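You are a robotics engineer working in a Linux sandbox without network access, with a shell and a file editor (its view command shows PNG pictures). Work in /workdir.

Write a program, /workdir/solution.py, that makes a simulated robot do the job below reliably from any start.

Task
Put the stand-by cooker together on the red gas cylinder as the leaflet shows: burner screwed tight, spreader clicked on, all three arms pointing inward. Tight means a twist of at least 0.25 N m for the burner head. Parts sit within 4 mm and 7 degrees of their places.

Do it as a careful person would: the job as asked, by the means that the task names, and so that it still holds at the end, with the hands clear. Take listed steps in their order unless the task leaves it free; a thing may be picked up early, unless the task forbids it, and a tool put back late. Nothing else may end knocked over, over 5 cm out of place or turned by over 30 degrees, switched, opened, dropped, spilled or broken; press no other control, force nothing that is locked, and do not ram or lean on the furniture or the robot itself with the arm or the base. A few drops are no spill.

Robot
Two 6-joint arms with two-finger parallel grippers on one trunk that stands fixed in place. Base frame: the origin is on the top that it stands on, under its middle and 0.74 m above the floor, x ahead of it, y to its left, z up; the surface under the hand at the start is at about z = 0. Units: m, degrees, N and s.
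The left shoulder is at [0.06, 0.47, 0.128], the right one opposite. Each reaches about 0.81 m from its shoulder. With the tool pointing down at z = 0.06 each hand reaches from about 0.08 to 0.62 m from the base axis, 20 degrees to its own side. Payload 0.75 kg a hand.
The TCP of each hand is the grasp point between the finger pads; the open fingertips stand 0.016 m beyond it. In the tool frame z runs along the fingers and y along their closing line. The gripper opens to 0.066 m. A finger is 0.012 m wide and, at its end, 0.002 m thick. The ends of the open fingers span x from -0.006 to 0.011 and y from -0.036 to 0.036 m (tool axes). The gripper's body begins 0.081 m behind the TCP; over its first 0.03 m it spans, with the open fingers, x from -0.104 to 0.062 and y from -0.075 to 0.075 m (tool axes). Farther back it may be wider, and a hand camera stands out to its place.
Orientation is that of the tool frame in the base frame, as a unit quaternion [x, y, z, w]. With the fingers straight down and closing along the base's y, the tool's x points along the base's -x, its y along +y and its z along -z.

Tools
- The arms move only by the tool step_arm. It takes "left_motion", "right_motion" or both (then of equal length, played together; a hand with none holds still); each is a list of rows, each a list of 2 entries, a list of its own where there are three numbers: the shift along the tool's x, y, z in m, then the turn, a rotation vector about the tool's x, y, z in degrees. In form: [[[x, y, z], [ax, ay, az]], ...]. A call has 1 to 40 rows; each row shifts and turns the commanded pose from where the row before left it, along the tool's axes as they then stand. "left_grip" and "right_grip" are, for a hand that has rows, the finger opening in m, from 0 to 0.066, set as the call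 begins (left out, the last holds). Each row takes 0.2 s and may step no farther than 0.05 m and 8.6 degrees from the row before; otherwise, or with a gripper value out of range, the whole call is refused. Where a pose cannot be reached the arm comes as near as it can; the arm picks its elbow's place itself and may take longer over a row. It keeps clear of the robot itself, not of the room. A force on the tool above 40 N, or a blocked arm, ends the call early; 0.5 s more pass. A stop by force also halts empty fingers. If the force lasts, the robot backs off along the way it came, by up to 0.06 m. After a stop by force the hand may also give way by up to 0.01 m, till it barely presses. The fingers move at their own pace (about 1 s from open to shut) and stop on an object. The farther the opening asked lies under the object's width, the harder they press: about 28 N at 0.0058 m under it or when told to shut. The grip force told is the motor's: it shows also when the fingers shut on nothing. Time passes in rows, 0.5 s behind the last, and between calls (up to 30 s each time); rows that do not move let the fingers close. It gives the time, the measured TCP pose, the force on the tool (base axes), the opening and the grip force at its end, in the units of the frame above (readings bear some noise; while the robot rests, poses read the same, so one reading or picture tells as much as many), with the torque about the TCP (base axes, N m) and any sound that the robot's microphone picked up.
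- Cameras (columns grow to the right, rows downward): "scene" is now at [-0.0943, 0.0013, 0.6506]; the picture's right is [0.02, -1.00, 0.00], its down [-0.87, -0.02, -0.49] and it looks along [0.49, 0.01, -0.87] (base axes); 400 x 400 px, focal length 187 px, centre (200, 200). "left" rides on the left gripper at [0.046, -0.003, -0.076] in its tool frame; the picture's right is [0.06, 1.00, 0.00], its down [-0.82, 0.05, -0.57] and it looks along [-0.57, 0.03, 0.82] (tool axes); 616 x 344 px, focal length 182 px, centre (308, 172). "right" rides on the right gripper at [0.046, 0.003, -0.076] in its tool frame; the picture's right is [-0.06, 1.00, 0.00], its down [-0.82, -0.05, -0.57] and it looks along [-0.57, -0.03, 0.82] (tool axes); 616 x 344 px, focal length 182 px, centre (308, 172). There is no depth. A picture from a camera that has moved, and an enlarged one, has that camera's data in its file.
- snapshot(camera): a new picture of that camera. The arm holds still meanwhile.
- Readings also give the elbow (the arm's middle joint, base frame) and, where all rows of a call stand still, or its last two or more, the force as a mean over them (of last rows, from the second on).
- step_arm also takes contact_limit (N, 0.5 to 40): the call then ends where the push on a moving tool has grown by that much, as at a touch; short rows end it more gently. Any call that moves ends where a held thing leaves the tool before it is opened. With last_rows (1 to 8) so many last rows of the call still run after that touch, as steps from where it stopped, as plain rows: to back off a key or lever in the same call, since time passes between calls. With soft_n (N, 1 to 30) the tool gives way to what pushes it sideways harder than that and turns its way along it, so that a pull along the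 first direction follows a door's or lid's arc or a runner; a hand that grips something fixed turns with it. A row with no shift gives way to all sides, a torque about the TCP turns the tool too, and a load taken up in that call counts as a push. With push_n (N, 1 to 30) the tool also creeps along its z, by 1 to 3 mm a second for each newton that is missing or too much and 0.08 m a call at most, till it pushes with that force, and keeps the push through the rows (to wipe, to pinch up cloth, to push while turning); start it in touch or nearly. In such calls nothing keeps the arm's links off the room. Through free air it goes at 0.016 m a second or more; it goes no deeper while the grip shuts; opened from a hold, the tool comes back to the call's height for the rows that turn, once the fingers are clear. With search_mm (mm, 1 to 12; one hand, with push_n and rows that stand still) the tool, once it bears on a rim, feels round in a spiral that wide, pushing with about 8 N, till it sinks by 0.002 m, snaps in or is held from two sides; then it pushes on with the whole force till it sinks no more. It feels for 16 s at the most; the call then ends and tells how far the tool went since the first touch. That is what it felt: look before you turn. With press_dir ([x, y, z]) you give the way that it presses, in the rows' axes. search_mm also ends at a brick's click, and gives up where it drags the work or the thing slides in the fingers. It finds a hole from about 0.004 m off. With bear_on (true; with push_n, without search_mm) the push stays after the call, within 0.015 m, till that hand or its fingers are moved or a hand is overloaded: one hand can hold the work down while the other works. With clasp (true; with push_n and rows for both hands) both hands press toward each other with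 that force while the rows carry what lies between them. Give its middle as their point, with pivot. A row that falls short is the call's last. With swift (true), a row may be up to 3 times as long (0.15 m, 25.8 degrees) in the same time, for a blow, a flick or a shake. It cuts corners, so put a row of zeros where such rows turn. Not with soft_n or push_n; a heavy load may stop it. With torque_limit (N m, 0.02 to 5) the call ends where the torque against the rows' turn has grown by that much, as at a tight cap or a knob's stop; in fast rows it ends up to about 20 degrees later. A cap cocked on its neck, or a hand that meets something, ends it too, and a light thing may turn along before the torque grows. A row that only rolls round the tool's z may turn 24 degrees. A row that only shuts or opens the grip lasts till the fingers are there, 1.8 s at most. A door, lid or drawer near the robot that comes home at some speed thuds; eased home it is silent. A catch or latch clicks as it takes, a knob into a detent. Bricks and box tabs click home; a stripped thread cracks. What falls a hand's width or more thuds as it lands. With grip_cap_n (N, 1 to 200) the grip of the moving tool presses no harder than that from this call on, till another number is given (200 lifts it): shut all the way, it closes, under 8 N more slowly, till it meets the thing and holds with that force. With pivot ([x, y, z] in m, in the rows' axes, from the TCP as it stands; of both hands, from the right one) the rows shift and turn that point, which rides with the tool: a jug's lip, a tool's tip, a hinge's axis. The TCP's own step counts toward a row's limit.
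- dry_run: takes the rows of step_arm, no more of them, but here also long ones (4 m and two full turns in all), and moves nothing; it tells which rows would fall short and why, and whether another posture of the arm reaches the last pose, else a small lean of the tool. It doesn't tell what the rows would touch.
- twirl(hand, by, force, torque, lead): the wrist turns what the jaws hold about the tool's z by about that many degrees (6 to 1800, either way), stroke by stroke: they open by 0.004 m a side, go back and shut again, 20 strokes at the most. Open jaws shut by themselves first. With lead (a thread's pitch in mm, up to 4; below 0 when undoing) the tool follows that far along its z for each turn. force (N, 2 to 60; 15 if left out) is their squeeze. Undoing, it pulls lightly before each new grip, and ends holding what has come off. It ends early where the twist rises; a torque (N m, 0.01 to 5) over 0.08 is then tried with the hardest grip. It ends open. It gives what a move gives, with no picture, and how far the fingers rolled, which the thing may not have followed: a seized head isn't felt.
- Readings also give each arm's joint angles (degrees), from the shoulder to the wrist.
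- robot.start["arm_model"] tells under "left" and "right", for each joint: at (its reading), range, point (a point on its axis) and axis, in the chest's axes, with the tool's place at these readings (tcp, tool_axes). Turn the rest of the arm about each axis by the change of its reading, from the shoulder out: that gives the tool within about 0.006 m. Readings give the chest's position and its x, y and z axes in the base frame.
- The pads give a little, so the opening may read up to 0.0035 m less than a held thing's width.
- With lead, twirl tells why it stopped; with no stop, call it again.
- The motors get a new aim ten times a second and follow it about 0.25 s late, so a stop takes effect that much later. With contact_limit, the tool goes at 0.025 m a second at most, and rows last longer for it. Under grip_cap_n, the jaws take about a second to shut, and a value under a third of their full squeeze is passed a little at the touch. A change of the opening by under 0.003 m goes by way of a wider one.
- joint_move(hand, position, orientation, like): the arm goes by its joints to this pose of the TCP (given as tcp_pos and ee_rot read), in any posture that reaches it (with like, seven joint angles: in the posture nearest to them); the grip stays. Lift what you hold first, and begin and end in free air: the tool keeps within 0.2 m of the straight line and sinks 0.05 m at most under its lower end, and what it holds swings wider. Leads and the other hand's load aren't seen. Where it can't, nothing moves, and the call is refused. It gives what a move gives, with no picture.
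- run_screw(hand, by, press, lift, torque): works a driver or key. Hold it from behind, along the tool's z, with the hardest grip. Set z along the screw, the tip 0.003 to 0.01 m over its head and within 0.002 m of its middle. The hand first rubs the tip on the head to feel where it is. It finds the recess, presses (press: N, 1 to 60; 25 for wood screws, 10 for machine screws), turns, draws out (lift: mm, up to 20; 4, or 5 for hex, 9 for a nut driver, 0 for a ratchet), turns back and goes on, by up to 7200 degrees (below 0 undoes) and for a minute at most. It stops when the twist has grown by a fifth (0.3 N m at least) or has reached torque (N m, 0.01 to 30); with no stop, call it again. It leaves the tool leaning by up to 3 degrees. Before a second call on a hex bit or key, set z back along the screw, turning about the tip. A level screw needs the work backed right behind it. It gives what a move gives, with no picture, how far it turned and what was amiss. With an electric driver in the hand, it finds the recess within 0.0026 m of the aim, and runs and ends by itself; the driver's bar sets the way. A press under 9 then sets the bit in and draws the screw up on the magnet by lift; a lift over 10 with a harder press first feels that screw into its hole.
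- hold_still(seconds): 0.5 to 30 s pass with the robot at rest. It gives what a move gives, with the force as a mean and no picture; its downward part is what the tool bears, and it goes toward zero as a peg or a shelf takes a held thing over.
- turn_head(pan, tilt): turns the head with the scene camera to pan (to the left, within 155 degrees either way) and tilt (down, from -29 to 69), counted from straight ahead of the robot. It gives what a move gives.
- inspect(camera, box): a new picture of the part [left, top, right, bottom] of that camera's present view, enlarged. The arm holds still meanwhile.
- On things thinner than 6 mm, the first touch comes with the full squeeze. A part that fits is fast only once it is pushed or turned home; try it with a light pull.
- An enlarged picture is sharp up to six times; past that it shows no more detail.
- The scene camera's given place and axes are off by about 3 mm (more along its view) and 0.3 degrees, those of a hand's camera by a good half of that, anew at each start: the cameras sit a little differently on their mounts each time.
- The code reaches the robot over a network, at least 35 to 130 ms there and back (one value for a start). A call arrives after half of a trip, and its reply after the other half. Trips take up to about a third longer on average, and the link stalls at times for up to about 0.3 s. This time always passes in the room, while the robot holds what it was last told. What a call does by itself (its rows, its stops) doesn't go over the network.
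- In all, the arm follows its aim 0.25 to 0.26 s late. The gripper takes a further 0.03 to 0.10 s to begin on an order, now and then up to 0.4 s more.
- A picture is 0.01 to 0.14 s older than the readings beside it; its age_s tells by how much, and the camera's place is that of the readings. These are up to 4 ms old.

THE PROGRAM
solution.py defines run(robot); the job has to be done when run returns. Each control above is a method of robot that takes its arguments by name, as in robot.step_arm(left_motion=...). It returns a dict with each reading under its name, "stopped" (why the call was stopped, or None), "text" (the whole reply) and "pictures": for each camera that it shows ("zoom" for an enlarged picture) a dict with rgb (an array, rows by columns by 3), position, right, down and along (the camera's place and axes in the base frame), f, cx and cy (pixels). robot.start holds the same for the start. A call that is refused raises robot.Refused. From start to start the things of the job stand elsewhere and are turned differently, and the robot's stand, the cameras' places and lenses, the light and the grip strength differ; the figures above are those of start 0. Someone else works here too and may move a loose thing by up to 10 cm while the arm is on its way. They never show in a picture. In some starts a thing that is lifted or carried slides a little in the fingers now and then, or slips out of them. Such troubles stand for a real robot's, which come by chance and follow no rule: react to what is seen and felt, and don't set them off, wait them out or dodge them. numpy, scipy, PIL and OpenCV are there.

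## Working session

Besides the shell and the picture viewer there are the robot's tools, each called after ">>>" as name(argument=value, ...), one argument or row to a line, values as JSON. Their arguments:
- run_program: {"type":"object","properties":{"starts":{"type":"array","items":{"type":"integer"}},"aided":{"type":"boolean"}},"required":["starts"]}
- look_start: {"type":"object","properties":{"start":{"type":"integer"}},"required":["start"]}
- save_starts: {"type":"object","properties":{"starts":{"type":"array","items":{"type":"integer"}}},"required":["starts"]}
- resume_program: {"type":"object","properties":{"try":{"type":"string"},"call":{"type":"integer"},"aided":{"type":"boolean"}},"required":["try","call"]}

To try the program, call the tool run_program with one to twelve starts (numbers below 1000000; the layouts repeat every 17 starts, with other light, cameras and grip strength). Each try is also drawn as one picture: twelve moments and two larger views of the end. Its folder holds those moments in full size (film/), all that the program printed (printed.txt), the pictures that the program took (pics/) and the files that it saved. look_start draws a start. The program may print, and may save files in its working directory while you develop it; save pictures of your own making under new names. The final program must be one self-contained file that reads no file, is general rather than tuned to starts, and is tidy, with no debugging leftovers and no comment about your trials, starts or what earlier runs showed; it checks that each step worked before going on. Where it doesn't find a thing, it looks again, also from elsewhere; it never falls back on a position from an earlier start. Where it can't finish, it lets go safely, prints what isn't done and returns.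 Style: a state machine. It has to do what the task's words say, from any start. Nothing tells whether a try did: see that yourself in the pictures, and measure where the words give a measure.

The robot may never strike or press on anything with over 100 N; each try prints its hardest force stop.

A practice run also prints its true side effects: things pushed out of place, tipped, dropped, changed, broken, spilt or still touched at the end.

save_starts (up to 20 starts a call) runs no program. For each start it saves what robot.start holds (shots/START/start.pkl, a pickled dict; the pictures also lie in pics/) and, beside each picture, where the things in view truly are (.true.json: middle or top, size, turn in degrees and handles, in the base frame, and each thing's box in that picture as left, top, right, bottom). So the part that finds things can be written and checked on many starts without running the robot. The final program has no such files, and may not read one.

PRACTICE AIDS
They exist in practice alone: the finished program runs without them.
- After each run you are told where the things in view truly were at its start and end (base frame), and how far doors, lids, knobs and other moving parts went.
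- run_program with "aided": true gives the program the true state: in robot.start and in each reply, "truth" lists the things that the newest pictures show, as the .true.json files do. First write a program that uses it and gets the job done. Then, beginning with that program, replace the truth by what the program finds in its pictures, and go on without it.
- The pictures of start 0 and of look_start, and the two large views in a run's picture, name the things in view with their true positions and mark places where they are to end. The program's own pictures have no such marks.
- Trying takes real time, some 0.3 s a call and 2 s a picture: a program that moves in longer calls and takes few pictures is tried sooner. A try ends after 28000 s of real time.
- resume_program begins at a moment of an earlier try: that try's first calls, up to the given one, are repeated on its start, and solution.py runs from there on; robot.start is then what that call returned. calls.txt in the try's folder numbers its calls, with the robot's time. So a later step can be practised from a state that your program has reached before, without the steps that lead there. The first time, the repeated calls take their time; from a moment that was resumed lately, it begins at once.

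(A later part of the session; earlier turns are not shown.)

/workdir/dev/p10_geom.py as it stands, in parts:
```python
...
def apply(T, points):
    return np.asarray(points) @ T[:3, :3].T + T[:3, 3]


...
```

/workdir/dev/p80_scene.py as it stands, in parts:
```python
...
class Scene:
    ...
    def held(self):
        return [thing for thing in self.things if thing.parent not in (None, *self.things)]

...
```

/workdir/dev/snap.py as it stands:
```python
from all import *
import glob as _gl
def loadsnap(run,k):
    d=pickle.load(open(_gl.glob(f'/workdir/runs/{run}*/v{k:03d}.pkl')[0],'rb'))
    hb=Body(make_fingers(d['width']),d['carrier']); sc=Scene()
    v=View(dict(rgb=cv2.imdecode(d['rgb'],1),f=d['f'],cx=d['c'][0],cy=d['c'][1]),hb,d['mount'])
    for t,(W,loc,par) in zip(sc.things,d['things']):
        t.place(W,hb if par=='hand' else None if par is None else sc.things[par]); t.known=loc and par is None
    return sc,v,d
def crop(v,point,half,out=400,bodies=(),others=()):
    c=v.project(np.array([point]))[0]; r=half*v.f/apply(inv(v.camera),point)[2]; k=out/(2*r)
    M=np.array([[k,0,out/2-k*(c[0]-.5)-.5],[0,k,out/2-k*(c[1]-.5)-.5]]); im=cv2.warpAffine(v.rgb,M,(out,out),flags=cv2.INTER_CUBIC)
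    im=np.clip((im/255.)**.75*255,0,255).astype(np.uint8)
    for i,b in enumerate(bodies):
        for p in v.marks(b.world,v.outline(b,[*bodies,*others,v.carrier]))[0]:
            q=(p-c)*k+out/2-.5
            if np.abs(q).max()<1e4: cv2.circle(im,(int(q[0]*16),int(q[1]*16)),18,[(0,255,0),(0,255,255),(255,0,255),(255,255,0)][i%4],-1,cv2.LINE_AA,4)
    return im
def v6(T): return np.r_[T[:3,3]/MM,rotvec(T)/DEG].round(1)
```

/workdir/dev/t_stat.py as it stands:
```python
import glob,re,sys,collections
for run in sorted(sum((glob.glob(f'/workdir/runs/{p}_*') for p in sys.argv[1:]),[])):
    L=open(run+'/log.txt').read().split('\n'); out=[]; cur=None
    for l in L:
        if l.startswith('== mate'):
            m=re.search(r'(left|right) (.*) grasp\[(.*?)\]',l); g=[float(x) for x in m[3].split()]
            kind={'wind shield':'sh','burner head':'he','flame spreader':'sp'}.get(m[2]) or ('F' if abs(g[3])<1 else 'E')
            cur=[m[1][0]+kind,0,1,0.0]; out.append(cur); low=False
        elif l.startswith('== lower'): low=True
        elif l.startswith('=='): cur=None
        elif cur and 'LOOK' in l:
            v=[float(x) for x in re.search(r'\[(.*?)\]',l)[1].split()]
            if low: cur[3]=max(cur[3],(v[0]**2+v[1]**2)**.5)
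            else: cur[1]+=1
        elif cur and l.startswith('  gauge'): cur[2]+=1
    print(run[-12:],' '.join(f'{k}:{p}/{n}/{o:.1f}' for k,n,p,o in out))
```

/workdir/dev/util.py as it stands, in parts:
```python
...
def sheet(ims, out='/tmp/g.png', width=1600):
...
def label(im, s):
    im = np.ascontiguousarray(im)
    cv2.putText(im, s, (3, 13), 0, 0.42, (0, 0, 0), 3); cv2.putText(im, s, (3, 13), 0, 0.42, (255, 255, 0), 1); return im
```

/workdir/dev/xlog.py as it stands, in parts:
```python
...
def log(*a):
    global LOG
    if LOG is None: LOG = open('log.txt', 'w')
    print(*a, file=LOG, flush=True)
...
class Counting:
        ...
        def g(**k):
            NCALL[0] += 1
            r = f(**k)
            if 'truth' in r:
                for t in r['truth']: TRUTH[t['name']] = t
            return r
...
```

>>> run_program(
  starts=[300,301,302,303,304,305,306,307,308,309,310,311],
  aided=false,
)

```text
start 300: the program ran to its end; ended at 985 s after 477 calls; force stops 0; side effects: none; picture: runs/038_start300/film.png
truly, at the start (base frame, m): small gas cylinder middle [0.299, 0.106, 0.089], turned -89.0 degrees; wind shield middle [0.187, 0.292, 0.017], turned -147.0 degrees; pot support arm middle [0.255, -0.118, 0.073], turned -92.0 degrees; pot support arm middle [0.31, -0.119, 0.073], turned -92.0 degrees; pot support arm middle [0.365, -0.121, 0.073], turned -92.0 degrees; burner head middle [0.451, -0.05, 0.032], turned 121.0 degrees; flame spreader middle [0.448, 0.128, 0.006], turned -14.0 degrees; arm holder middle [0.31, -0.124, 0.026], turned -92.0 degrees; fresh quail egg middle [0.3, -0.255, 0.023], turned 139.0 degrees; fresh quail egg middle [0.25, -0.255, 0.023], turned 127.0 degrees; fresh quail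 egg middle [0.3, -0.305, 0.023], turned -177.0 degrees; burner board middle [0.43, 0.252, 0.011], turned -90.0 degrees; fresh quail egg middle [0.25, -0.305, 0.023], turned 49.0 degrees; pulp egg holder middle [0.275, -0.305, 0.007], turned -90.0 degrees; fresh quail egg middle [0.3, -0.355, 0.023], turned -147.0 degrees; upper egg tier middle [0.445, -0.295, 0.01], turned -90.0 degrees
truly, at the end (base frame, m): small gas cylinder middle [0.298, 0.106, 0.089], turned -89.0 degrees; wind shield middle [0.298, 0.105, 0.175], turned 19.0 degrees; pot support arm middle [0.272, 0.059, 0.185], turned -119.0 degrees; pot support arm middle [0.353, 0.107, 0.185], turned 1.0 degrees; pot support arm middle [0.271, 0.153, 0.185], turned 121.0 degrees; burner head middle [0.298, 0.106, 0.192], turned 144.0 degrees; flame spreader middle [0.298, 0.106, 0.223], turned -173.0 degrees; fresh quail egg middle [0.25, -0.355, 0.023], turned 5.0 degrees; fresh quail egg middle [0.3, -0.355, 0.023], turned -147.0 degrees; fresh quail egg middle [0.25, -0.305, 0.023], turned 49.0 degrees; egg rack base middle [0.34, -0.51, 0.016], turned -90.0 degrees; fresh quail egg middle [0.3, -0.305, 0.023], turned -177.0 degrees; pulp egg holder middle [0.275, -0.305, 0.007], turned -90.0 degrees; fresh quail egg middle [0.25, -0.255, 0.023], turned 127.0 degrees; fresh quail egg middle [0.3, -0.255, 0.023], turned 139.0 degrees; napkin middle [0.421, 0.456, 0.017], its own corners [[0.494, 0.546, 0.005], [0.331, 0.554, 0.005], [0.328, 0.359, 0.005], [0.52, 0.359, 0.031]], 43% lying open
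lift: the pot support arm slid in the fingers
The cooker is put together.

start 301: the program ran to its end; ended at 1122 s after 600 calls; force stops 0; side effects: none; picture: runs/038_start301/film.png
truly, at the start (base frame, m): small gas cylinder middle [0.248, 0.035, 0.089], turned -103.0 degrees; wind shield middle [0.141, 0.235, 0.017], turned 13.0 degrees; pot support arm middle [0.207, -0.154, 0.073], turned -80.0 degrees; pot support arm middle [0.261, -0.145, 0.073], turned -80.0 degrees; pot support arm middle [0.315, -0.136, 0.073], turned -80.0 degrees; burner head middle [0.413, -0.122, 0.032], turned 138.0 degrees; flame spreader middle [0.381, 0.254, 0.012], turned 96.0 degrees; arm holder middle [0.262, -0.149, 0.026], turned -80.0 degrees; burner board middle [0.348, 0.21, 0.011], turned -98.0 degrees; fresh quail egg middle [0.25, -0.305, 0.023], turned 139.0 degrees; fresh quail egg middle [0.2, -0.305, 0.023], turned 127.0 degrees; stand-by cooker leaflet middle [0.586, 0.062, 0.133], turned -90.0 degrees; fresh quail egg middle [0.25, -0.355, 0.023], turned -177.0 degrees; upper egg tier middle [0.395, -0.345, 0.01], turned -90.0 degrees; fresh quail egg middle [0.2, -0.355, 0.023], turned 49.0 degrees; napkin middle [0.371, 0.406, 0.017], its own corners [[0.444, 0.496, 0.005], [0.281, 0.504, 0.005], [0.278, 0.309, 0.005], [0.47, 0.309, 0.031]], 43% lying open
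truly, at the end (base frame, m): small gas cylinder middle [0.247, 0.035, 0.089], turned -104.0 degrees; wind shield middle [0.248, 0.034, 0.175], turned -137.0 degrees; pot support arm middle [0.3, 0.022, 0.185], turned -14.0 degrees; pot support arm middle [0.209, -0.004, 0.185], turned -134.0 degrees; pot support arm middle [0.232, 0.087, 0.185], turned 106.0 degrees; burner head middle [0.247, 0.035, 0.192], turned 13.0 degrees; flame spreader middle [0.247, 0.035, 0.223], turned 2.0 degrees; fresh quail egg middle [0.2, -0.405, 0.023], turned 5.0 degrees; fresh quail egg middle [0.25, -0.405, 0.023], turned -147.0 degrees; fresh quail egg middle [0.2, -0.355, 0.023], turned 49.0 degrees; fresh quail egg middle [0.25, -0.355, 0.023], turned -177.0 degrees; fresh quail egg middle [0.2, -0.305, 0.023], turned 127.0 degrees; pulp egg holder middle [0.225, -0.355, 0.007], turned -90.0 degrees; fresh quail egg middle [0.25, -0.305, 0.023], turned 139.0 degrees; egg rack base middle [0.29, -0.56, 0.016], turned -90.0 degrees; napkin middle [0.371, 0.406, 0.017], its own corners [[0.444, 0.496, 0.005], [0.281, 0.504, 0.005], [0.278, 0.309, 0.005], [0.47, 0.309, 0.031]], 43% lying open
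The cooker is put together.

start 302: the program ran to its end; ended at 914 s after 449 calls; force stops 0; side effects: none; picture: runs/038_start302/film.png
truly, at the start (base frame, m): small gas cylinder middle [0.342, 0.11, 0.089], turned -90.0 degrees; wind shield middle [0.127, 0.121, 0.017], turned -46.0 degrees; pot support arm middle [0.302, -0.09, 0.073], turned -83.0 degrees; pot support arm middle [0.357, -0.083, 0.073], turned -83.0 degrees; pot support arm middle [0.411, -0.076, 0.073], turned -83.0 degrees; burner head middle [0.482, 0.224, 0.032], turned -95.0 degrees; flame spreader middle [0.346, 0.309, 0.014], turned 13.0 degrees; arm holder middle [0.357, -0.087, 0.026], turned -83.0 degrees; fresh quail egg middle [0.3, -0.205, 0.023], turned 139.0 degrees; fresh quail egg middle [0.25, -0.205, 0.023], turned 127.0 degrees; fresh quail egg middle [0.3, -0.255, 0.023], turned -177.0 degrees; fresh quail egg middle [0.25, -0.255, 0.023], turned 49.0 degrees; burner board middle [0.408, 0.323, 0.011], turned -109.0 degrees; pulp egg holder middle [0.275, -0.255, 0.007], turned -90.0 degrees; fresh quail egg middle [0.3, -0.305, 0.023], turned -147.0 degrees; fresh quail egg middle [0.25, -0.305, 0.023], turned 5.0 degrees
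truly, at the end (base frame, m): small gas cylinder middle [0.34, 0.11, 0.089], turned -92.0 degrees; wind shield middle [0.34, 0.11, 0.175], turned -125.0 degrees; pot support arm middle [0.394, 0.108, 0.185], turned -2.0 degrees; pot support arm middle [0.312, 0.063, 0.185], turned -122.0 degrees; pot support arm middle [0.314, 0.158, 0.185], turned 118.0 degrees; burner head middle [0.34, 0.11, 0.192], turned 25.0 degrees; flame spreader middle [0.34, 0.11, 0.223], turned 23.0 degrees; fresh quail egg middle [0.25, -0.305, 0.023], turned 5.0 degrees; egg rack base middle [0.34, -0.46, 0.016], turned -90.0 degrees; fresh quail egg middle [0.3, -0.305, 0.023], turned -147.0 degrees; fresh quail egg middle [0.25, -0.255, 0.023], turned 49.0 degrees; fresh quail egg middle [0.3, -0.255, 0.023], turned -177.0 degrees; napkin middle [0.421, 0.506, 0.017], its own corners [[0.494, 0.596, 0.005], [0.331, 0.604, 0.005], [0.328, 0.409, 0.005], [0.52, 0.409, 0.031]], 43% lying open; pulp egg holder middle [0.275, -0.255, 0.007], turned -90.0 degrees; fresh quail egg middle [0.25, -0.205, 0.023], turned 127.0 degrees; fresh quail egg middle [0.3, -0.205, 0.023], turned 139.0 degrees
pick: the burner head is not where it was
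The cooker is put together.

start 303: the program ran to its end; ended at 733 s after 361 calls; force stops 0; side effects: none; picture: runs/038_start303/film.png
truly, at the start (base frame, m): small gas cylinder middle [0.313, 0.033, 0.089], turned -78.0 degrees; wind shield middle [0.092, 0.25, 0.017], turned 168.0 degrees; pot support arm middle [0.255, -0.169, 0.073], turned -94.0 degrees; pot support arm middle [0.31, -0.173, 0.073], turned -94.0 degrees; pot support arm middle [0.365, -0.177, 0.073], turned -94.0 degrees; burner head middle [0.147, 0.062, 0.032], turned -46.0 degrees; flame spreader middle [0.364, 0.256, 0.014], turned 102.0 degrees; arm holder middle [0.31, -0.177, 0.026], turned -94.0 degrees; fresh quail egg middle [0.25, -0.305, 0.023], turned 139.0 degrees; fresh quail egg middle [0.2, -0.305, 0.023], turned 127.0 degrees; burner board middle [0.381, 0.219, 0.011], turned -82.0 degrees; fresh quail egg middle [0.25, -0.355, 0.023], turned -177.0 degrees; upper egg tier middle [0.395, -0.345, 0.01], turned -90.0 degrees; stand-by cooker leaflet middle [0.593, -0.03, 0.133], turned -89.0 degrees; fresh quail egg middle [0.2, -0.355, 0.023], turned 49.0 degrees; pulp egg holder middle [0.225, -0.355, 0.007], turned -90.0 degrees
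truly, at the end (base frame, m): small gas cylinder middle [0.313, 0.033, 0.089], turned -79.0 degrees; wind shield middle [0.313, 0.034, 0.175], turned 84.0 degrees; pot support arm middle [0.366, 0.044, 0.185], turned 11.0 degrees; pot support arm middle [0.296, -0.018, 0.185], turned -109.0 degrees; pot support arm middle [0.277, 0.074, 0.185], turned 131.0 degrees; burner head middle [0.313, 0.033, 0.192], turned -138.0 degrees; flame spreader middle [0.313, 0.033, 0.223], turned 113.0 degrees; fresh quail egg middle [0.2, -0.405, 0.023], turned 5.0 degrees; fresh quail egg middle [0.25, -0.405, 0.023], turned -147.0 degrees; fresh quail egg middle [0.2, -0.355, 0.023], turned 49.0 degrees; fresh quail egg middle [0.25, -0.355, 0.023], turned -177.0 degrees; fresh quail egg middle [0.2, -0.305, 0.023], turned 127.0 degrees; pulp egg holder middle [0.225, -0.355, 0.007], turned -90.0 degrees; egg rack base middle [0.29, -0.56, 0.016], turned -90.0 degrees; fresh quail egg middle [0.25, -0.305, 0.023], turned 139.0 degrees; napkin middle [0.371, 0.406, 0.017], its own corners [[0.444, 0.496, 0.005], [0.282, 0.503, 0.005], [0.278, 0.308, 0.005], [0.47, 0.309, 0.031]], 43% lying open
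The cooker is put together.

start 304: the program ran to its end; ended at 813 s after 393 calls; force stops 0; side effects: none; picture: runs/038_start304/film.png
truly, at the start (base frame, m): small gas cylinder middle [0.227, 0.068, 0.089], turned -91.0 degrees; wind shield middle [0.102, 0.261, 0.017], turned -86.0 degrees; pot support arm middle [0.122, -0.119, 0.073], turned -89.0 degrees; pot support arm middle [0.177, -0.118, 0.073], turned -89.0 degrees; pot support arm middle [0.232, -0.117, 0.073], turned -89.0 degrees; burner head middle [0.375, 0.171, 0.032], turned 52.0 degrees; flame spreader middle [0.277, 0.246, 0.014], turned 105.0 degrees; burner board middle [0.344, 0.231, 0.011], turned -87.0 degrees; arm holder middle [0.177, -0.122, 0.026], turned -89.0 degrees; stand-by cooker leaflet middle [0.537, 0.095, 0.133], turned -90.0 degrees; fresh quail egg middle [0.2, -0.255, 0.023], turned 139.0 degrees; fresh quail egg middle [0.15, -0.255, 0.023], turned 127.0 degrees; fresh quail egg middle [0.2, -0.305, 0.023], turned -177.0 degrees; napkin middle [0.321, 0.456, 0.017], its own corners [[0.394, 0.546, 0.005], [0.231, 0.554, 0.005], [0.228, 0.359, 0.005], [0.42, 0.359, 0.031]], 43% lying open; upper egg tier middle [0.345, -0.295, 0.01], turned -90.0 degrees; fresh quail egg middle [0.15, -0.305, 0.023], turned 49.0 degrees
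truly, at the end (base frame, m): small gas cylinder middle [0.226, 0.068, 0.089], turned -91.0 degrees; wind shield middle [0.226, 0.068, 0.175], turned 96.0 degrees; pot support arm middle [0.28, 0.067, 0.185], turned -1.0 degrees; pot support arm middle [0.198, 0.022, 0.185], turned -121.0 degrees; pot support arm middle [0.2, 0.116, 0.185], turned 119.0 degrees; burner head middle [0.226, 0.068, 0.192], turned 29.0 degrees; flame spreader middle [0.226, 0.068, 0.223], turned 173.0 degrees; fresh quail egg middle [0.2, -0.355, 0.023], turned -147.0 degrees; egg rack base middle [0.24, -0.51, 0.016], turned -90.0 degrees; fresh quail egg middle [0.15, -0.355, 0.023], turned 5.0 degrees; napkin middle [0.321, 0.456, 0.017], its own corners [[0.394, 0.546, 0.005], [0.231, 0.554, 0.005], [0.228, 0.359, 0.005], [0.42, 0.359, 0.031]], 43% lying open; fresh quail egg middle [0.2, -0.305, 0.023], turned -177.0 degrees; fresh quail egg middle [0.15, -0.305, 0.023], turned 49.0 degrees; washing tray middle [0.323, 0.555, 0.02], turned -90.0 degrees; pulp egg holder middle [0.175, -0.305, 0.007], turned -90.0 degrees; fresh quail egg middle [0.2, -0.255, 0.023], turned 139.0 degrees
The cooker is put together.

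start 305: the program ran to its end; ended at 821 s after 396 calls; force stops 0; side effects: none; picture: runs/038_start305/film.png
truly, at the start (base frame, m): small gas cylinder middle [0.271, 0.018, 0.089], turned -90.0 degrees; wind shield middle [0.148, 0.206, 0.017], turned 168.0 degrees; pot support arm middle [0.289, -0.179, 0.073], turned -98.0 degrees; pot support arm middle [0.343, -0.187, 0.073], turned -98.0 degrees; pot support arm middle [0.397, -0.195, 0.073], turned -98.0 degrees; burner head middle [0.478, -0.028, 0.032], turned 42.0 degrees; flame spreader middle [0.423, 0.207, 0.014], turned -121.0 degrees; arm holder middle [0.342, -0.191, 0.026], turned -98.0 degrees; fresh quail egg middle [0.3, -0.305, 0.023], turned 139.0 degrees; fresh quail egg middle [0.25, -0.305, 0.023], turned 127.0 degrees; fresh quail egg middle [0.3, -0.355, 0.023], turned -177.0 degrees; fresh quail egg middle [0.25, -0.355, 0.023], turned 49.0 degrees; pulp egg holder middle [0.275, -0.355, 0.007], turned -90.0 degrees; burner board middle [0.436, 0.191, 0.011], turned -103.0 degrees; fresh quail egg middle [0.3, -0.405, 0.023], turned -147.0 degrees; upper egg tier middle [0.445, -0.345, 0.01], turned -90.0 degrees
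truly, at the end (base frame, m): small gas cylinder middle [0.268, 0.02, 0.089], turned -93.0 degrees; wind shield middle [0.269, 0.019, 0.175], turned 51.0 degrees; pot support arm middle [0.322, 0.017, 0.185], turned -3.0 degrees; pot support arm middle [0.243, 0.068, 0.185], turned 117.0 degrees; pot support arm middle [0.238, -0.026, 0.185], turned -123.0 degrees; burner head middle [0.268, 0.02, 0.192], turned 22.0 degrees; flame spreader middle [0.268, 0.02, 0.223], turned -34.0 degrees; fresh quail egg middle [0.25, -0.405, 0.023], turned 5.0 degrees; fresh quail egg middle [0.3, -0.405, 0.023], turned -147.0 degrees; fresh quail egg middle [0.25, -0.355, 0.023], turned 49.0 degrees; fresh quail egg middle [0.3, -0.355, 0.023], turned -177.0 degrees; fresh quail egg middle [0.25, -0.305, 0.023], turned 127.0 degrees; pulp egg holder middle [0.275, -0.355, 0.007], turned -90.0 degrees; fresh quail egg middle [0.3, -0.305, 0.023], turned 139.0 degrees; egg rack base middle [0.34, -0.56, 0.016], turned -90.0 degrees; napkin middle [0.421, 0.406, 0.017], its own corners [[0.494, 0.496, 0.005], [0.331, 0.504, 0.005], [0.328, 0.309, 0.005], [0.52, 0.309, 0.031]], 43% lying open
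lower: the pot support arm sticks on its way down
The cooker is put together.

start 306: the program ran to its end; ended at 937 s after 478 calls; force stops 0; side effects: none; picture: runs/038_start306/film.png
truly, at the start (base frame, m): small gas cylinder middle [0.315, 0.045, 0.089], turned -86.0 degrees; wind shield middle [0.12, 0.14, 0.017], turned 137.0 degrees; pot support arm middle [0.213, -0.155, 0.073], turned -86.0 degrees; pot support arm middle [0.268, -0.151, 0.073], turned -86.0 degrees; pot support arm middle [0.323, -0.147, 0.073], turned -86.0 degrees; burner head middle [0.489, 0.112, 0.032], turned -152.0 degrees; flame spreader middle [0.387, 0.247, 0.014], turned 72.0 degrees; arm holder middle [0.268, -0.155, 0.026], turned -86.0 degrees; burner board middle [0.428, 0.225, 0.011], turned -84.0 degrees; fresh quail egg middle [0.3, -0.305, 0.023], turned 139.0 degrees; fresh quail egg middle [0.25, -0.305, 0.023], turned 127.0 degrees; fresh quail egg middle [0.3, -0.355, 0.023], turned -177.0 degrees; fresh quail egg middle [0.25, -0.355, 0.023], turned 49.0 degrees; pulp egg holder middle [0.275, -0.355, 0.007], turned -90.0 degrees; upper egg tier middle [0.445, -0.345, 0.01], turned -90.0 degrees; stand-by cooker leaflet middle [0.655, 0.09, 0.133], turned -92.0 degrees
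truly, at the end (base frame, m): small gas cylinder middle [0.315, 0.045, 0.089], turned -86.0 degrees; wind shield middle [0.315, 0.044, 0.175], turned 33.0 degrees; pot support arm middle [0.369, 0.049, 0.185], turned 4.0 degrees; pot support arm middle [0.285, 0.09, 0.185], turned 124.0 degrees; pot support arm middle [0.292, -0.004, 0.185], turned -116.0 degrees; burner head middle [0.315, 0.045, 0.192], turned -180.0 degrees; flame spreader middle [0.315, 0.045, 0.223], turned 167.0 degrees; fresh quail egg middle [0.25, -0.405, 0.023], turned 5.0 degrees; fresh quail egg middle [0.25, -0.355, 0.023], turned 49.0 degrees; fresh quail egg middle [0.3, -0.405, 0.023], turned -147.0 degrees; fresh quail egg middle [0.3, -0.355, 0.023], turned -177.0 degrees; fresh quail egg middle [0.25, -0.305, 0.023], turned 127.0 degrees; pulp egg holder middle [0.275, -0.355, 0.007], turned -90.0 degrees; fresh quail egg middle [0.3, -0.305, 0.023], turned 139.0 degrees; egg rack base middle [0.34, -0.56, 0.016], turned -90.0 degrees; napkin middle [0.421, 0.406, 0.017], its own corners [[0.494, 0.496, 0.005], [0.332, 0.503, 0.005], [0.328, 0.308, 0.005], [0.52, 0.309, 0.031]], 43% lying open
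The cooker is put together.

start 307: the program ran to its end; ended at 897 s after 462 calls; force stops 0; side effects: none; picture: runs/038_start307/film.png
truly, at the start (base frame, m): small gas cylinder middle [0.351, 0.148, 0.089], turned 178.0 degrees; wind shield middle [0.106, 0.267, 0.017], turned -3.0 degrees; pot support arm middle [0.156, -0.04, 0.073], turned -124.0 degrees; pot support arm middle [0.202, -0.07, 0.073], turned -124.0 degrees; pot support arm middle [0.248, -0.101, 0.073], turned -124.0 degrees; burner head middle [0.099, 0.154, 0.032], turned 76.0 degrees; flame spreader middle [0.334, 0.359, 0.01], turned -150.0 degrees; arm holder middle [0.2, -0.074, 0.026], turned -124.0 degrees; fresh quail egg middle [0.25, -0.205, 0.023], turned 139.0 degrees; fresh quail egg middle [0.2, -0.205, 0.023], turned 127.0 degrees; burner board middle [0.371, 0.301, 0.011], turned -91.0 degrees; fresh quail egg middle [0.25, -0.255, 0.023], turned -177.0 degrees; fresh quail egg middle [0.2, -0.255, 0.023], turned 49.0 degrees; pulp egg holder middle [0.225, -0.255, 0.007], turned -90.0 degrees; upper egg tier middle [0.395, -0.245, 0.01], turned -90.0 degrees; fresh quail egg middle [0.25, -0.305, 0.023], turned -147.0 degrees
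truly, at the end (base frame, m): small gas cylinder middle [0.35, 0.147, 0.089], turned 178.0 degrees; wind shield middle [0.35, 0.147, 0.175], turned -166.0 degrees; pot support arm middle [0.398, 0.173, 0.185], turned 28.0 degrees; pot support arm middle [0.348, 0.093, 0.185], turned -92.0 degrees; pot support arm middle [0.304, 0.176, 0.185], turned 148.0 degrees; burner head middle [0.35, 0.147, 0.192], turned 82.0 degrees; flame spreader middle [0.35, 0.147, 0.223], turned 23.0 degrees; egg rack base middle [0.29, -0.46, 0.016], turned -90.0 degrees; fresh quail egg middle [0.2, -0.305, 0.023], turned 5.0 degrees; fresh quail egg middle [0.25, -0.305, 0.023], turned -147.0 degrees; napkin middle [0.371, 0.506, 0.017], its own corners [[0.444, 0.596, 0.005], [0.281, 0.604, 0.005], [0.278, 0.409, 0.005], [0.47, 0.409, 0.031]], 43% lying open; fresh quail egg middle [0.2, -0.255, 0.023], turned 49.0 degrees; fresh quail egg middle [0.25, -0.255, 0.023], turned -177.0 degrees; pulp egg holder middle [0.225, -0.255, 0.007], turned -90.0 degrees; washing tray middle [0.373, 0.605, 0.02], turned -90.0 degrees; fresh quail egg middle [0.2, -0.205, 0.023], turned 127.0 degrees
carry: the left hand was stopped: stopped in row 9 (left hand): the held thing left the tool; the commanded pose is now the measured one
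The cooker is put together.

start 308: the program ran to its end; ended at 923 s after 510 calls; force stops 0; side effects: none; picture: runs/038_start308/film.png
truly, at the start (base frame, m): small gas cylinder middle [0.306, 0.08, 0.089], turned -99.0 degrees; wind shield middle [0.072, 0.161, 0.017], turned -173.0 degrees; pot support arm middle [0.298, -0.114, 0.073], turned -105.0 degrees; pot support arm middle [0.351, -0.128, 0.073], turned -105.0 degrees; pot support arm middle [0.404, -0.142, 0.073], turned -105.0 degrees; burner head middle [0.456, 0.311, 0.024], turned -7.0 degrees; flame spreader middle [0.248, 0.279, 0.006], turned 154.0 degrees; arm holder middle [0.35, -0.132, 0.026], turned -105.0 degrees; fresh quail egg middle [0.25, -0.255, 0.023], turned 139.0 degrees; burner board middle [0.397, 0.249, 0.011], turned -90.0 degrees; fresh quail egg middle [0.2, -0.255, 0.023], turned 127.0 degrees; fresh quail egg middle [0.25, -0.305, 0.023], turned -177.0 degrees; upper egg tier middle [0.395, -0.295, 0.01], turned -90.0 degrees; fresh quail egg middle [0.2, -0.305, 0.023], turned 49.0 degrees; pulp egg holder middle [0.225, -0.305, 0.007], turned -90.0 degrees; fresh quail egg middle [0.25, -0.355, 0.023], turned -147.0 degrees
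truly, at the end (base frame, m): small gas cylinder middle [0.241, 0.035, 0.089], turned -100.0 degrees; wind shield middle [0.24, 0.036, 0.175], turned 105.0 degrees; pot support arm middle [0.221, 0.086, 0.185], turned 110.0 degrees; pot support arm middle [0.294, 0.026, 0.185], turned -10.0 degrees; pot support arm middle [0.206, -0.007, 0.185], turned -130.0 degrees; burner head middle [0.241, 0.035, 0.192], turned 172.0 degrees; flame spreader middle [0.241, 0.035, 0.223], turned 125.0 degrees; fresh quail egg middle [0.2, -0.355, 0.023], turned 5.0 degrees; fresh quail egg middle [0.25, -0.355, 0.023], turned -147.0 degrees; egg rack base middle [0.29, -0.51, 0.016], turned -90.0 degrees; fresh quail egg middle [0.2, -0.305, 0.023], turned 49.0 degrees; fresh quail egg middle [0.25, -0.305, 0.023], turned -177.0 degrees; napkin middle [0.371, 0.458, 0.017], its own corners [[0.444, 0.549, 0.005], [0.281, 0.556, 0.005], [0.278, 0.361, 0.005], [0.472, 0.362, 0.031]], 43% lying open; pulp egg holder middle [0.225, -0.305, 0.007], turned -90.0 degrees; fresh quail egg middle [0.2, -0.255, 0.023], turned 127.0 degrees; fresh quail egg middle [0.25, -0.255, 0.023], turned 139.0 degrees
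calibrate: the right hand could not be calibrated
The cooker is put together.

start 309: the program ran to its end; ended at 973 s after 483 calls; force stops 0; side effects: none; picture: runs/038_start309/film.png
truly, at the start (base frame, m): small gas cylinder middle [0.327, 0.007, 0.089], turned -90.0 degrees; wind shield middle [0.226, 0.198, 0.017], turned 177.0 degrees; pot support arm middle [0.224, -0.15, 0.073], turned -101.0 degrees; pot support arm middle [0.278, -0.16, 0.073], turned -101.0 degrees; pot support arm middle [0.332, -0.171, 0.073], turned -101.0 degrees; burner head middle [0.49, 0.219, 0.024], turned -25.0 degrees; flame spreader middle [0.388, 0.166, 0.014], turned -98.0 degrees; arm holder middle [0.277, -0.165, 0.026], turned -101.0 degrees; fresh quail egg middle [0.3, -0.355, 0.023], turned 139.0 degrees; fresh quail egg middle [0.25, -0.355, 0.023], turned 127.0 degrees; burner board middle [0.428, 0.16, 0.011], turned -98.0 degrees; fresh quail egg middle [0.3, -0.405, 0.023], turned -177.0 degrees; fresh quail egg middle [0.25, -0.405, 0.023], turned 49.0 degrees; pulp egg holder middle [0.275, -0.405, 0.007], turned -90.0 degrees; fresh quail egg middle [0.3, -0.455, 0.023], turned -147.0 degrees; fresh quail egg middle [0.25, -0.455, 0.023], turned 5.0 degrees
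truly, at the end (base frame, m): small gas cylinder middle [0.415, 0.035, 0.089], turned -110.0 degrees; wind shield middle [0.416, 0.035, 0.174], turned -93.0 degrees; pot support arm middle [0.466, 0.016, 0.185], turned -20.0 degrees; pot support arm middle [0.405, 0.089, 0.185], turned 99.0 degrees; pot support arm middle [0.374, 0.0, 0.185], turned -140.0 degrees; burner head middle [0.415, 0.035, 0.192], turned 68.0 degrees; flame spreader middle [0.415, 0.035, 0.223], turned -79.0 degrees; fresh quail egg middle [0.25, -0.455, 0.023], turned 5.0 degrees; fresh quail egg middle [0.25, -0.405, 0.023], turned 49.0 degrees; fresh quail egg middle [0.3, -0.455, 0.023], turned -147.0 degrees; fresh quail egg middle [0.3, -0.405, 0.023], turned -177.0 degrees; fresh quail egg middle [0.25, -0.355, 0.023], turned 127.0 degrees; fresh quail egg middle [0.3, -0.355, 0.023], turned 139.0 degrees; pulp egg holder middle [0.275, -0.405, 0.007], turned -90.0 degrees; egg rack base middle [0.34, -0.61, 0.016], turned -90.0 degrees; washing tray middle [0.423, 0.457, 0.02], turned -90.0 degrees
calibrate: the right hand could not be calibrated
The cooker is put together.

start 310: the program ran to its end; ended at 773 s after 364 calls; force stops 0; side effects: none; picture: runs/038_start310/film.png
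truly, at the start (base frame, m): small gas cylinder middle [0.224, -0.033, 0.089], turned -82.0 degrees; wind shield middle [0.142, 0.211, 0.017], turned 163.0 degrees; pot support arm middle [0.323, -0.196, 0.073], turned -106.0 degrees; pot support arm middle [0.376, -0.212, 0.073], turned -106.0 degrees; pot support arm middle [0.429, -0.227, 0.073], turned -106.0 degrees; burner head middle [0.412, -0.105, 0.032], turned 8.0 degrees; flame spreader middle [0.357, 0.192, 0.014], turned -94.0 degrees; arm holder middle [0.374, -0.216, 0.026], turned -106.0 degrees; fresh quail egg middle [0.25, -0.355, 0.023], turned 139.0 degrees; fresh quail egg middle [0.2, -0.355, 0.023], turned 127.0 degrees; fresh quail egg middle [0.25, -0.405, 0.023], turned -177.0 degrees; upper egg tier middle [0.395, -0.395, 0.01], turned -90.0 degrees; burner board middle [0.396, 0.172, 0.011], turned -75.0 degrees; fresh quail egg middle [0.2, -0.405, 0.023], turned 49.0 degrees; pulp egg holder middle [0.225, -0.405, 0.007], turned -90.0 degrees; fresh quail egg middle [0.25, -0.455, 0.023], turned -147.0 degrees
truly, at the end (base frame, m): small gas cylinder middle [0.223, -0.033, 0.089], turned -83.0 degrees; wind shield middle [0.224, -0.034, 0.175], turned 60.0 degrees; pot support arm middle [0.277, -0.027, 0.185], turned 7.0 degrees; pot support arm middle [0.191, 0.01, 0.185], turned 127.0 degrees; pot support arm middle [0.202, -0.083, 0.185], turned -113.0 degrees; burner head middle [0.223, -0.033, 0.192], turned 1.0 degrees; flame spreader middle [0.223, -0.033, 0.223], turned -168.0 degrees; fresh quail egg middle [0.2, -0.455, 0.023], turned 5.0 degrees; fresh quail egg middle [0.25, -0.455, 0.023], turned -147.0 degrees; fresh quail egg middle [0.2, -0.405, 0.023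], turned 49.0 degrees; fresh quail egg middle [0.25, -0.405, 0.023], turned -177.0 degrees; fresh quail egg middle [0.2, -0.355, 0.023], turned 127.0 degrees; fresh quail egg middle [0.25, -0.355, 0.023], turned 139.0 degrees; pulp egg holder middle [0.225, -0.405, 0.007], turned -90.0 degrees; egg rack base middle [0.29, -0.61, 0.016], turned -90.0 degrees; washing tray middle [0.373, 0.455, 0.02], turned -90.0 degrees
lift: the pot support arm slid in the fingers
The cooker is put together.

start 311: the program ran to its end; ended at 816 s after 410 calls; force stops 0; side effects: none; picture: runs/038_start311/film.png
truly, at the start (base frame, m): small gas cylinder middle [0.304, 0.059, 0.089], turned -89.0 degrees; wind shield middle [0.108, 0.168, 0.017], turned 161.0 degrees; pot support arm middle [0.307, -0.088, 0.073], turned -90.0 degrees; pot support arm middle [0.362, -0.088, 0.073], turned -90.0 degrees; pot support arm middle [0.417, -0.088, 0.073], turned -90.0 degrees; burner head middle [0.485, 0.215, 0.04], turned 89.0 degrees; flame spreader middle [0.456, 0.318, 0.006], turned -88.0 degrees; arm holder middle [0.362, -0.093, 0.026], turned -90.0 degrees; fresh quail egg middle [0.3, -0.255, 0.023], turned 139.0 degrees; fresh quail egg middle [0.25, -0.255, 0.023], turned 127.0 degrees; fresh quail egg middle [0.3, -0.305, 0.023], turned -177.0 degrees; fresh quail egg middle [0.25, -0.305, 0.023], turned 49.0 degrees; pulp egg holder middle [0.275, -0.305, 0.007], turned -90.0 degrees; fresh quail egg middle [0.3, -0.355, 0.023], turned -147.0 degrees; fresh quail egg middle [0.25, -0.355, 0.023], turned 5.0 degrees; upper egg tier middle [0.445, -0.295, 0.01], turned -90.0 degrees
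truly, at the end (base frame, m): small gas cylinder middle [0.302, 0.06, 0.089], turned -90.0 degrees; wind shield middle [0.303, 0.06, 0.175], turned 23.0 degrees; pot support arm middle [0.276, 0.107, 0.185], turned 120.0 degrees; pot support arm middle [0.357, 0.06, 0.185], turned 0.0 degrees; pot support arm middle [0.275, 0.013, 0.185], turned -120.0 degrees; burner head middle [0.302, 0.06, 0.192], turned -44.0 degrees; flame spreader middle [0.302, 0.06, 0.223], turned -98.0 degrees; fresh quail egg middle [0.25, -0.355, 0.023], turned 5.0 degrees; fresh quail egg middle [0.3, -0.355, 0.023], turned -147.0 degrees; fresh quail egg middle [0.25, -0.305, 0.023], turned 49.0 degrees; egg rack base middle [0.34, -0.51, 0.016], turned -90.0 degrees; fresh quail egg middle [0.3, -0.305, 0.023], turned -177.0 degrees; pulp egg holder middle [0.275, -0.305, 0.007], turned -90.0 degrees; fresh quail egg middle [0.25, -0.255, 0.023], turned 127.0 degrees; fresh quail egg middle [0.3, -0.255, 0.023], turned 139.0 degrees; napkin middle [0.421, 0.456, 0.017], its own corners [[0.494, 0.546, 0.005], [0.332, 0.553, 0.005], [0.328, 0.358, 0.005], [0.52, 0.359, 0.031]], 43% lying open
The cooker is put together.
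```

```bash
cd /workdir/runs; grep -n -E '^!!|^END' 038_*/log.txt | cut -c1-170; cat ../dev/lg.sh; cd ../dev; python3 t_stat.py 038 | tail -20
```

```text
038_start300/log.txt:695:!! lift Setback('the pot support arm slid in the fingers')
038_start300/log.txt:924:END [] {'arm 3 in its socket': 1} real=1987 calls=477
038_start301/log.txt:1137:END [] {} real=2121 calls=600
038_start302/log.txt:143:!! pick Lost('the burner head is not where it was')
038_start302/log.txt:873:END [] {'burner head on the stud': 1} real=1921 calls=449
038_start303/log.txt:704:END [] {} real=1607 calls=361
038_start304/log.txt:776:END [] {} real=1781 calls=393
038_start305/log.txt:491:!! lower Setback('the pot support arm sticks on its way down')
038_start305/log.txt:765:END [] {'arm 1 in its socket': 1} real=1780 calls=396
038_start306/log.txt:902:END [] {} real=1935 calls=478
038_start307/log.txt:318:!! carry Setback('the left hand was stopped: stopped in row 9 (left hand): the held thing left the tool; the commanded pose is now the measured o
038_start307/log.txt:886:END [] {'flame spreader clicked on': 1} real=1872 calls=462
038_start308/log.txt:43:!! calibrate Setback('the right hand could not be calibrated')
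038_start308/log.txt:956:END [] {'wind shield on the stud': 1} real=1896 calls=510
038_start309/log.txt:43:!! calibrate Setback('the right hand could not be calibrated')
038_start309/log.txt:903:END [] {'wind shield on the stud': 1} real=1892 calls=483
038_start310/log.txt:575:!! lift Setback('the pot support arm slid in the fingers')
038_start310/log.txt:716:END [] {'arm 3 in its socket': 1} real=1731 calls=364
038_start311/log.txt:780:END [] {} real=1749 calls=410
#!/bin/bash
# lg.sh RUN FROMCALL TOCALL [grep -v pattern]
awk -v a=$2 -v b=$3 '{ if (match($0,/#[0-9]+/)) n=substr($0,RSTART+1,RLENGTH-1)+0; if (n>=a && n<=b) print }' /workdir/runs/$1*/log.txt | grep -Ev "${4:-^ +J |sweep|spot}" | sed -E 's/ +/ /g; s/\[ /[/g; s/ \]/]/g' | cut -c1-${W:-170}
038_start300 lsh:1/3/0.5 lhe:1/4/0.4 lsp:1/3/0.0 rF:2/8/0.7 lF:1/3/0.8 rF:1/2/0.8 rE:2/12/0.6
038_start301 lsh:1/3/0.9 rhe:1/2/0.9 lsp:1/7/0.0 rF:1/7/0.5 rE:9/32/1.0 lE:1/3/0.5 rF:1/6/0.4
038_start302 lsh:1/3/0.8 lhe:1/4/0.2 lsp:1/4/0.0 rF:1/2/0.9 lF:1/3/0.7 rE:2/9/1.2 rF:1/6/1.3
038_start303 lsh:1/4/1.1 lhe:1/2/0.8 lsp:2/11/0.0 rE:1/2/0.5 rE:1/4/0.7 rF:1/2/0.7
038_start304 lsh:1/5/0.9 lhe:1/3/0.9 lsp:1/3/0.0 rF:1/2/0.9 lF:1/4/0.4 rE:2/6/1.0 rF:1/2/0.9
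038_start305 lsh:2/7/0.9 rhe:1/3/0.9 lsp:1/2/0.0 rF:1/3/0.5 rF:1/3/0.6 rE:1/5/0.8 rE:1/4/1.0
038_start306 lsh:2/7/0.6 lhe:1/7/1.1 lsp:1/4/0.0 rF:1/2/0.5 rE:7/25/0.9 rE:1/2/1.1
038_start307 lsh:1/3/0.7 lhe:1/3/1.2 lsp:1/3/0.0 lF:1/3/0.7 rE:3/16/1.0 rF:1/6/1.4
038_start308 lsh:1/3/1.2 lhe:4/19/1.3 lsp:1/7/0.0 lE:1/5/1.0 rF:1/5/1.4 rE:1/6/0.9
038_start309 lsh:1/5/0.6 lhe:1/3/1.7 lsp:2/6/0.0 rF:1/6/0.6 rE:1/3/1.2 rE:1/6/1.3
038_start310 lsh:1/3/0.6 rhe:1/2/1.0 lsp:1/2/0.0 rE:1/4/0.7 rF:1/3/1.0 rE:1/6/0.5
038_start311 lsh:2/7/1.6 lhe:1/3/0.4 lsp:2/8/0.0 rF:1/4/0.4 lE:1/6/0.9 rE:2/6/0.9
```

```bash
cd /workdir/runs; n=$(grep -n '^!! lower' 038_start305/log.txt | head -1 | cut -d: -f1); sed -n "$((n-62)),$((n+8))p" 038_start305/log.txt | grep -v -E '^ +J |sweep' | cut -c1-190
```

```text
  gauge 0.88 [-0.7 -0.2 -0.3 -0.4  1.5  0.2] -> [-1.1 -0.2 -0.2 -0.5  1.1  0.1] v064
  hoisted False
== carry #226 t=524 real=1048
      #227 r step13  t=533 p=[228.4 -43.2 246.6] F=[-0.6 -3.  -0.9] tw=0.03 r=7.9 w=7.0  
  sight cylinder [270.5  18.8   0.4   0.1  -0.   -2.9] moved [ 2.3  0.1 -0.4] v065
      #229 r step5  t=537 p=[230.3 -46.  248.9] F=[ 4.4 10.   4.8] tw=0.06 r=7.7 w=7.0  
  gauge 0.94 [-1.1 -0.2 -0.2 -0.5  1.1  0.1] -> [-1.3 -0.2  0.1 -0.6  1.2  0.1] v066
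== mate #230 t=537 real=1076 right pot support arm grasp[  0.   0.  66.   0. 170.   0.] place[-37.5 -65.    0.    0.    0.   60. ]
      #231 r step7  t=543 p=[227.8 -45.2 231.8] F=[4.2 9.  2.1] tw=0.01 r=8.1 w=7.0  
  refine ['pot  [ 0.   0.1 -0.   0.  -0.1  0. ]', 'cyli [ 0.1 -0.3  0.8 -0.1  0.  -0. ]'] ar83 cy89 sh33 he42 sp25 so85 v067
  LOOK [ -0.2   1.3 164.7] tilt [ 0.3 -0.2  0. ]
  ALIGN [0. 0.]
      #234 r step4  t=545 p=[228.5 -45.6 231.8] F=[ 2.2  1.6 -0.7] tw=-0.02 r=8.1 w=7.0  
      #235 r step4  t=547 p=[228.6 -45.7 231.9] F=[ 0.9  1.3 -0.5] tw=-0.04 r=8.3 w=7.0  
      #236 r step4  t=548 p=[228.5 -45.8 231.9] F=[ 1.4  1.8 -1. ] tw=-0.01 r=8.3 w=7.0  
      #237 r step4  t=550 p=[228.5 -45.9 231.9] F=[ 0.9  2.5 -0.3] tw=-0.00 r=8.3 w=7.0  
      #238 r step4  t=551 p=[228.5 -45.9 232. ] F=[-0.3 -0.3 -2.6] tw=0.01 r=8.3 w=7.0  
      #239 r step4  t=552 p=[228.5 -46.  232.1] F=[ 0.4  0.2 -1.5] tw=-0.02 r=8.3 w=7.0  
  refine ['pot  [ 0.   0.1 -0.   0.1 -0.1  0. ]', 'cyli [-0.7 -0.1  0.3 -0.   0.   0.1]'] ar86 cy89 sh10 sp27 so85 v068
  LOOK [ -0.2  -0.2 164.6] tilt [ 0.2 -0.4 -0.3]
      #242 r step7  t=555 p=[229.4 -43.3 221.4] F=[-0.4 -2.9 -1.1] tw=-0.00 r=8.3 w=7.0  
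        DIP r asked 11.1 got 10.7 aside [0.  0.7] dq 0.01 1.32 0.05 0.02 -0.22 0.05 lag -0.07 -0.41 -0.37 0.01 0.19 -0.10
  refine ['pot  [-0.   0.1  0.1  0.  -0.1  0. ]', 'cyli [ 0.3  0.4  0.1 -0.  -0.   0. ]'] ar85 cy89 he12 sp22 so86 v069
  LOOK [  0.8   0.4 153.9] tilt [ 0.1  0.6 -0.4]
== lower #244 t=555 real=1101
      #245 r step8  t=558 p=[228.7 -44.9 213.4] F=[ 4.5 10.6  1.9] tw=0.02 r=8.3 w=7.0  
  refine ['pot  [-0.  -0.  -0.  -0.  -0.1 -0. ]', 'cyli [-0.1 -0.6  0.   0.  -0.  -0. ]'] ar80 cy91 he39 sp29 so85 v070
  LOOK [  0.4  -0.  145.7] tilt [-0.2 -0.1 -0. ]
      #248 r step7  t=561 p=[228.9 -44.9 207. ] F=[0.9 6.2 3. ] tw=0.02 r=8.3 w=7.0  
  refine ['pot  [-0.   0.  -0.   0.   0.1 -0. ]', 'cyli [ 0.   0.  -0.1 -0.   0.  -0.1]'] ar76 cy89 he44 sp42 so85 v071
  LOOK [  0.4  -0.3 139.4] tilt [-0.1 -0.1  0. ]
  sheathed True
      #251 r step6  t=563 p=[228.9 -45.1 206.6] F=[1.7 5.1 3. ] tw=-0.01 r=8.2 w=7.0  
  refine ['pot  [0.  0.  0.1 0.  0.1 0. ]', 'cyli [-0.1  0.1 -0.1  0.   0.   0. ]'] ar75 cy88 he54 sp46 so85 v072
  LOOK [  0.3  -0.2 139.2] tilt [-0. -0.  0.]
  sheathed True
      #254 r step6  t=566 p=[229.1 -45.  206.4] F=[1.4 4.1 2.8] tw=0.04 r=8.2 w=7.0  
  refine ['pot  [-0.   0.   0.   0.   0.1  0. ]', 'cyli [-0.   0.4 -0.   0.   0.   0.1]'] ar74 cy87 he58 sp49 so83 v073
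  LOOK [  0.2  -0.2 139. ] tilt [ 0.1 -0.   0. ]
  sheathed True
      #257 r step6  t=568 p=[229.1 -45.  206.1] F=[2.7 4.5 3. ] tw=0.04 r=8.2 w=7.0  
  refine ['pot  [-0.  0. -0.  0. -0.  0.]', 'cyli [-0.   0.1  0.   0.   0.   0. ]'] ar75 cy88 he49 sp54 so84 v074
  LOOK [  0.2  -0.2 138.7] tilt [ 0.1 -0.1 -0. ]
!! lower Setback('the pot support arm sticks on its way down')
== recover #259 t=568 real=1140
      #260 r step9  t=571 p=[229.  -45.1 249.9] F=[-3.8 -8.8 -6.6] tw=-0.04 r=7.8 w=7.0  
== survey #260 t=571 real=1145
      #261 r step18  t=576 p=[ 204.2 -465.5  333.8] F=[3.4 0.3 3.3] tw=-0.03 r=5.4 w=7.0  
  spot leaflet True [562.    1.9   0.    0.8   0.1   1.5]
```

```bash
cd /workdir/runs; for r in 301 306; do awk '/^== mate/{p=$0; n=0; s=""} /ALIGN/{s=s"\n  "$0} /DIP/{n++; s=s"  DIP "$4" "$6" "$8" "$9" "$10; d=1; next} /LOOK/{l=$0; gsub(/ *LOOK */,"",l); if(d){s=s" ->"l; d=0} else last=l} /refine/{v=$NF} /step7/{ } /^== lower/{if(n>6) print p s, v}  /DIP/{}' 038_start$r/log.txt | sed -E 's/ +/ /g' | cut -c1-220; done; grep -n -E 'DIP' -A2 038_start301/log.txt | grep -oE 'v[0-9]{3}$' | tr '\n' ' '
```

```text
== mate #295 t=652 real=1328 right pot support arm grasp[ -0. 5.2 71.3 102.8 102.8 -39.5] place[ 75. 0. 0. 0. 0. 180.]
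 ALIGN [0. 0.] DIP 10.7 4.8 [0.7 2.1] dq ->[ 0. -1.9 159.7] tilt [0.2 1. 1.2]
 ALIGN [0.1 1.1] DIP 10.0 4.6 [1. 1.5] dq ->[ -0.7 -0.4 158.8] tilt [0.3 0.7 0.2]
 ALIGN [1. 0.3] DIP 10.6 5.6 [0.4 1.1] dq ->[ 0.7 -0.4 158.5] tilt [0.4 0.5 0.4]
 ALIGN [-1. 0.1] DIP 9.9 3.8 [0.8 1.6] dq ->[ -0.6 -1.1 159.7] tilt [0.5 1.7 1.6]
 ALIGN [0.1 2.1] DIP 9.3 4.5 [0.4 0.8] dq ->[ 0.1 0.6 158. ] tilt [0.5 1.4 0.8]
 ALIGN [ 0. -1.] DIP 11.6 5.4 [0. 2.1] dq ->[ 0.5 -2.9 159.5] tilt [0.3 1.2 1. ]
 ALIGN [1.6 2.5] DIP 10.1 5.4 [-0.2 1. ] ->[ 2.2 1.2 158.5] tilt [1.1 0.3 0.8]
 ALIGN [-1.5 -1.4] DIP 9.8 3.6 [1.3 2.2] dq ->[ -2.2 -4. 159.6] tilt [ 0.3 0.7 -0. ]
 ALIGN [ 1.6 -0.4] DIP 11.3 11.9 [ 1.4 -0.4] ->[ -0.4 -0.6 152.5] tilt [ 0.9 -0.6 0.1] v123
== mate #290 t=640 real=1329 right pot support arm grasp[ -0. 4.5 71.6 97.5 97.5 -45.5] place[ 75. 0. 0. 0. 0. 180.]
 ALIGN [0. 0.] DIP 10.1 4.1 [0.5 2.3] dq ->[ -0.6 -1.9 159.2] tilt [0.5 0.3 0.5]
 ALIGN [0. 0.8] DIP 10.6 4.7 [1.5 0.9] dq ->[ -1.8 0.3 159. ] tilt [ 0.4 0.6 -0.3]
 ALIGN [1. 0.6] DIP 10.9 5.3 [-0.8 0.8] dq ->[ 1. -0.1 159.1] tilt [ 0.1 -0.5 0. ]
 ALIGN [-1. 0.7] DIP 7.1 1.7 [0.2 0.5] dq ->[ -1.6 0.6 159. ] tilt [ 0.2 -0.1 -0.4]
 ALIGN [0. 1.6] DIP 10.3 7.1 [ 0.9 -0.3] ->[ -1. 2. 156.8] tilt [ 0.9 -1.1 -0.5] DIP 5.3 0.6 [-0.4 0.6] dq ->[ -0.5 1.3 156.2] tilt [ 0.8 -1.8 -0.8]
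 ALIGN [ 0. -1.] DIP 11.8 6.0 [-1. 0.5] dq ->[ 0.9 -2.1 159.9] tilt [-0.1 -0.4 0.3]
 ALIGN [1.5 2.9] DIP 9.8 10.4 [0.5 1.3] dq ->[ 0.5 2. 153.1] tilt [ 1. 0.5 -0.2] v117
v017 v029 v053 v054 v070 v071 v086 v090 v094 v100 v105 v111 v116 v120 v123 v138 v156 
```

```bash
cd /workdir/dev; cat > /tmp/v.py <<'E'
from snap import *
import re
ims=[]
for run in ('038_start301','038_start306'):
    L=open(f'/workdir/runs/{run}/log.txt').read().split('\n')
    s=[i for i,l in enumerate(L) if l.startswith('== mate') and ('#295' in l or '#290' in l)][0]
    e=[i for i,l in enumerate(L) if i>s and l.startswith('== lower')][0]
    ks=[]
    for i in range(s,e):
        if 'DIP' in L[i]:
            pre=[l for l in L[s:i] if l.startswith('  refine')][-1]; lk=[l for l in L[s:i] if 'LOOK' in l][-1]
            ks.append((int(L[i+1].split()[-1][1:]),L[i+2].split('tilt')[0][7:],int(pre.split()[-1][1:]),lk.split('tilt')[0][7:]))
    for k,t,k0,t0 in [ks[0],ks[1],ks[2],ks[-1]]:
        for kk,tt in ((k0,t0),(k,t)):
            sc,v,d=loadsnap(run,kk); arm=sc.held[0]; so=sc.sockets[0]
            c=apply(so.world,[0,0,0.160])
            ims.append(label(crop(v,c,0.018,300,[arm,so],[sc.cylinder]),f'{run[-3:]} v{kk} {tt}'))
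sheet(ims,'/tmp/g.png',1220)
E
PYTHONPATH=. python3 /tmp/v.py
```

```text
Traceback (most recent call last):
  File "/tmp/v.py", line 1, in <module>
    from snap import *
  File "/workdir/dev/snap.py", line 1, in <module>
    from all import *
  File "/workdir/dev/all.py", line 2, in <module>
    from util import *
  File "/workdir/dev/util.py", line 1, in <module>
    import json, numpy as np, cv2, glob, pickle
ModuleNotFoundError: No module named 'cv2'
```

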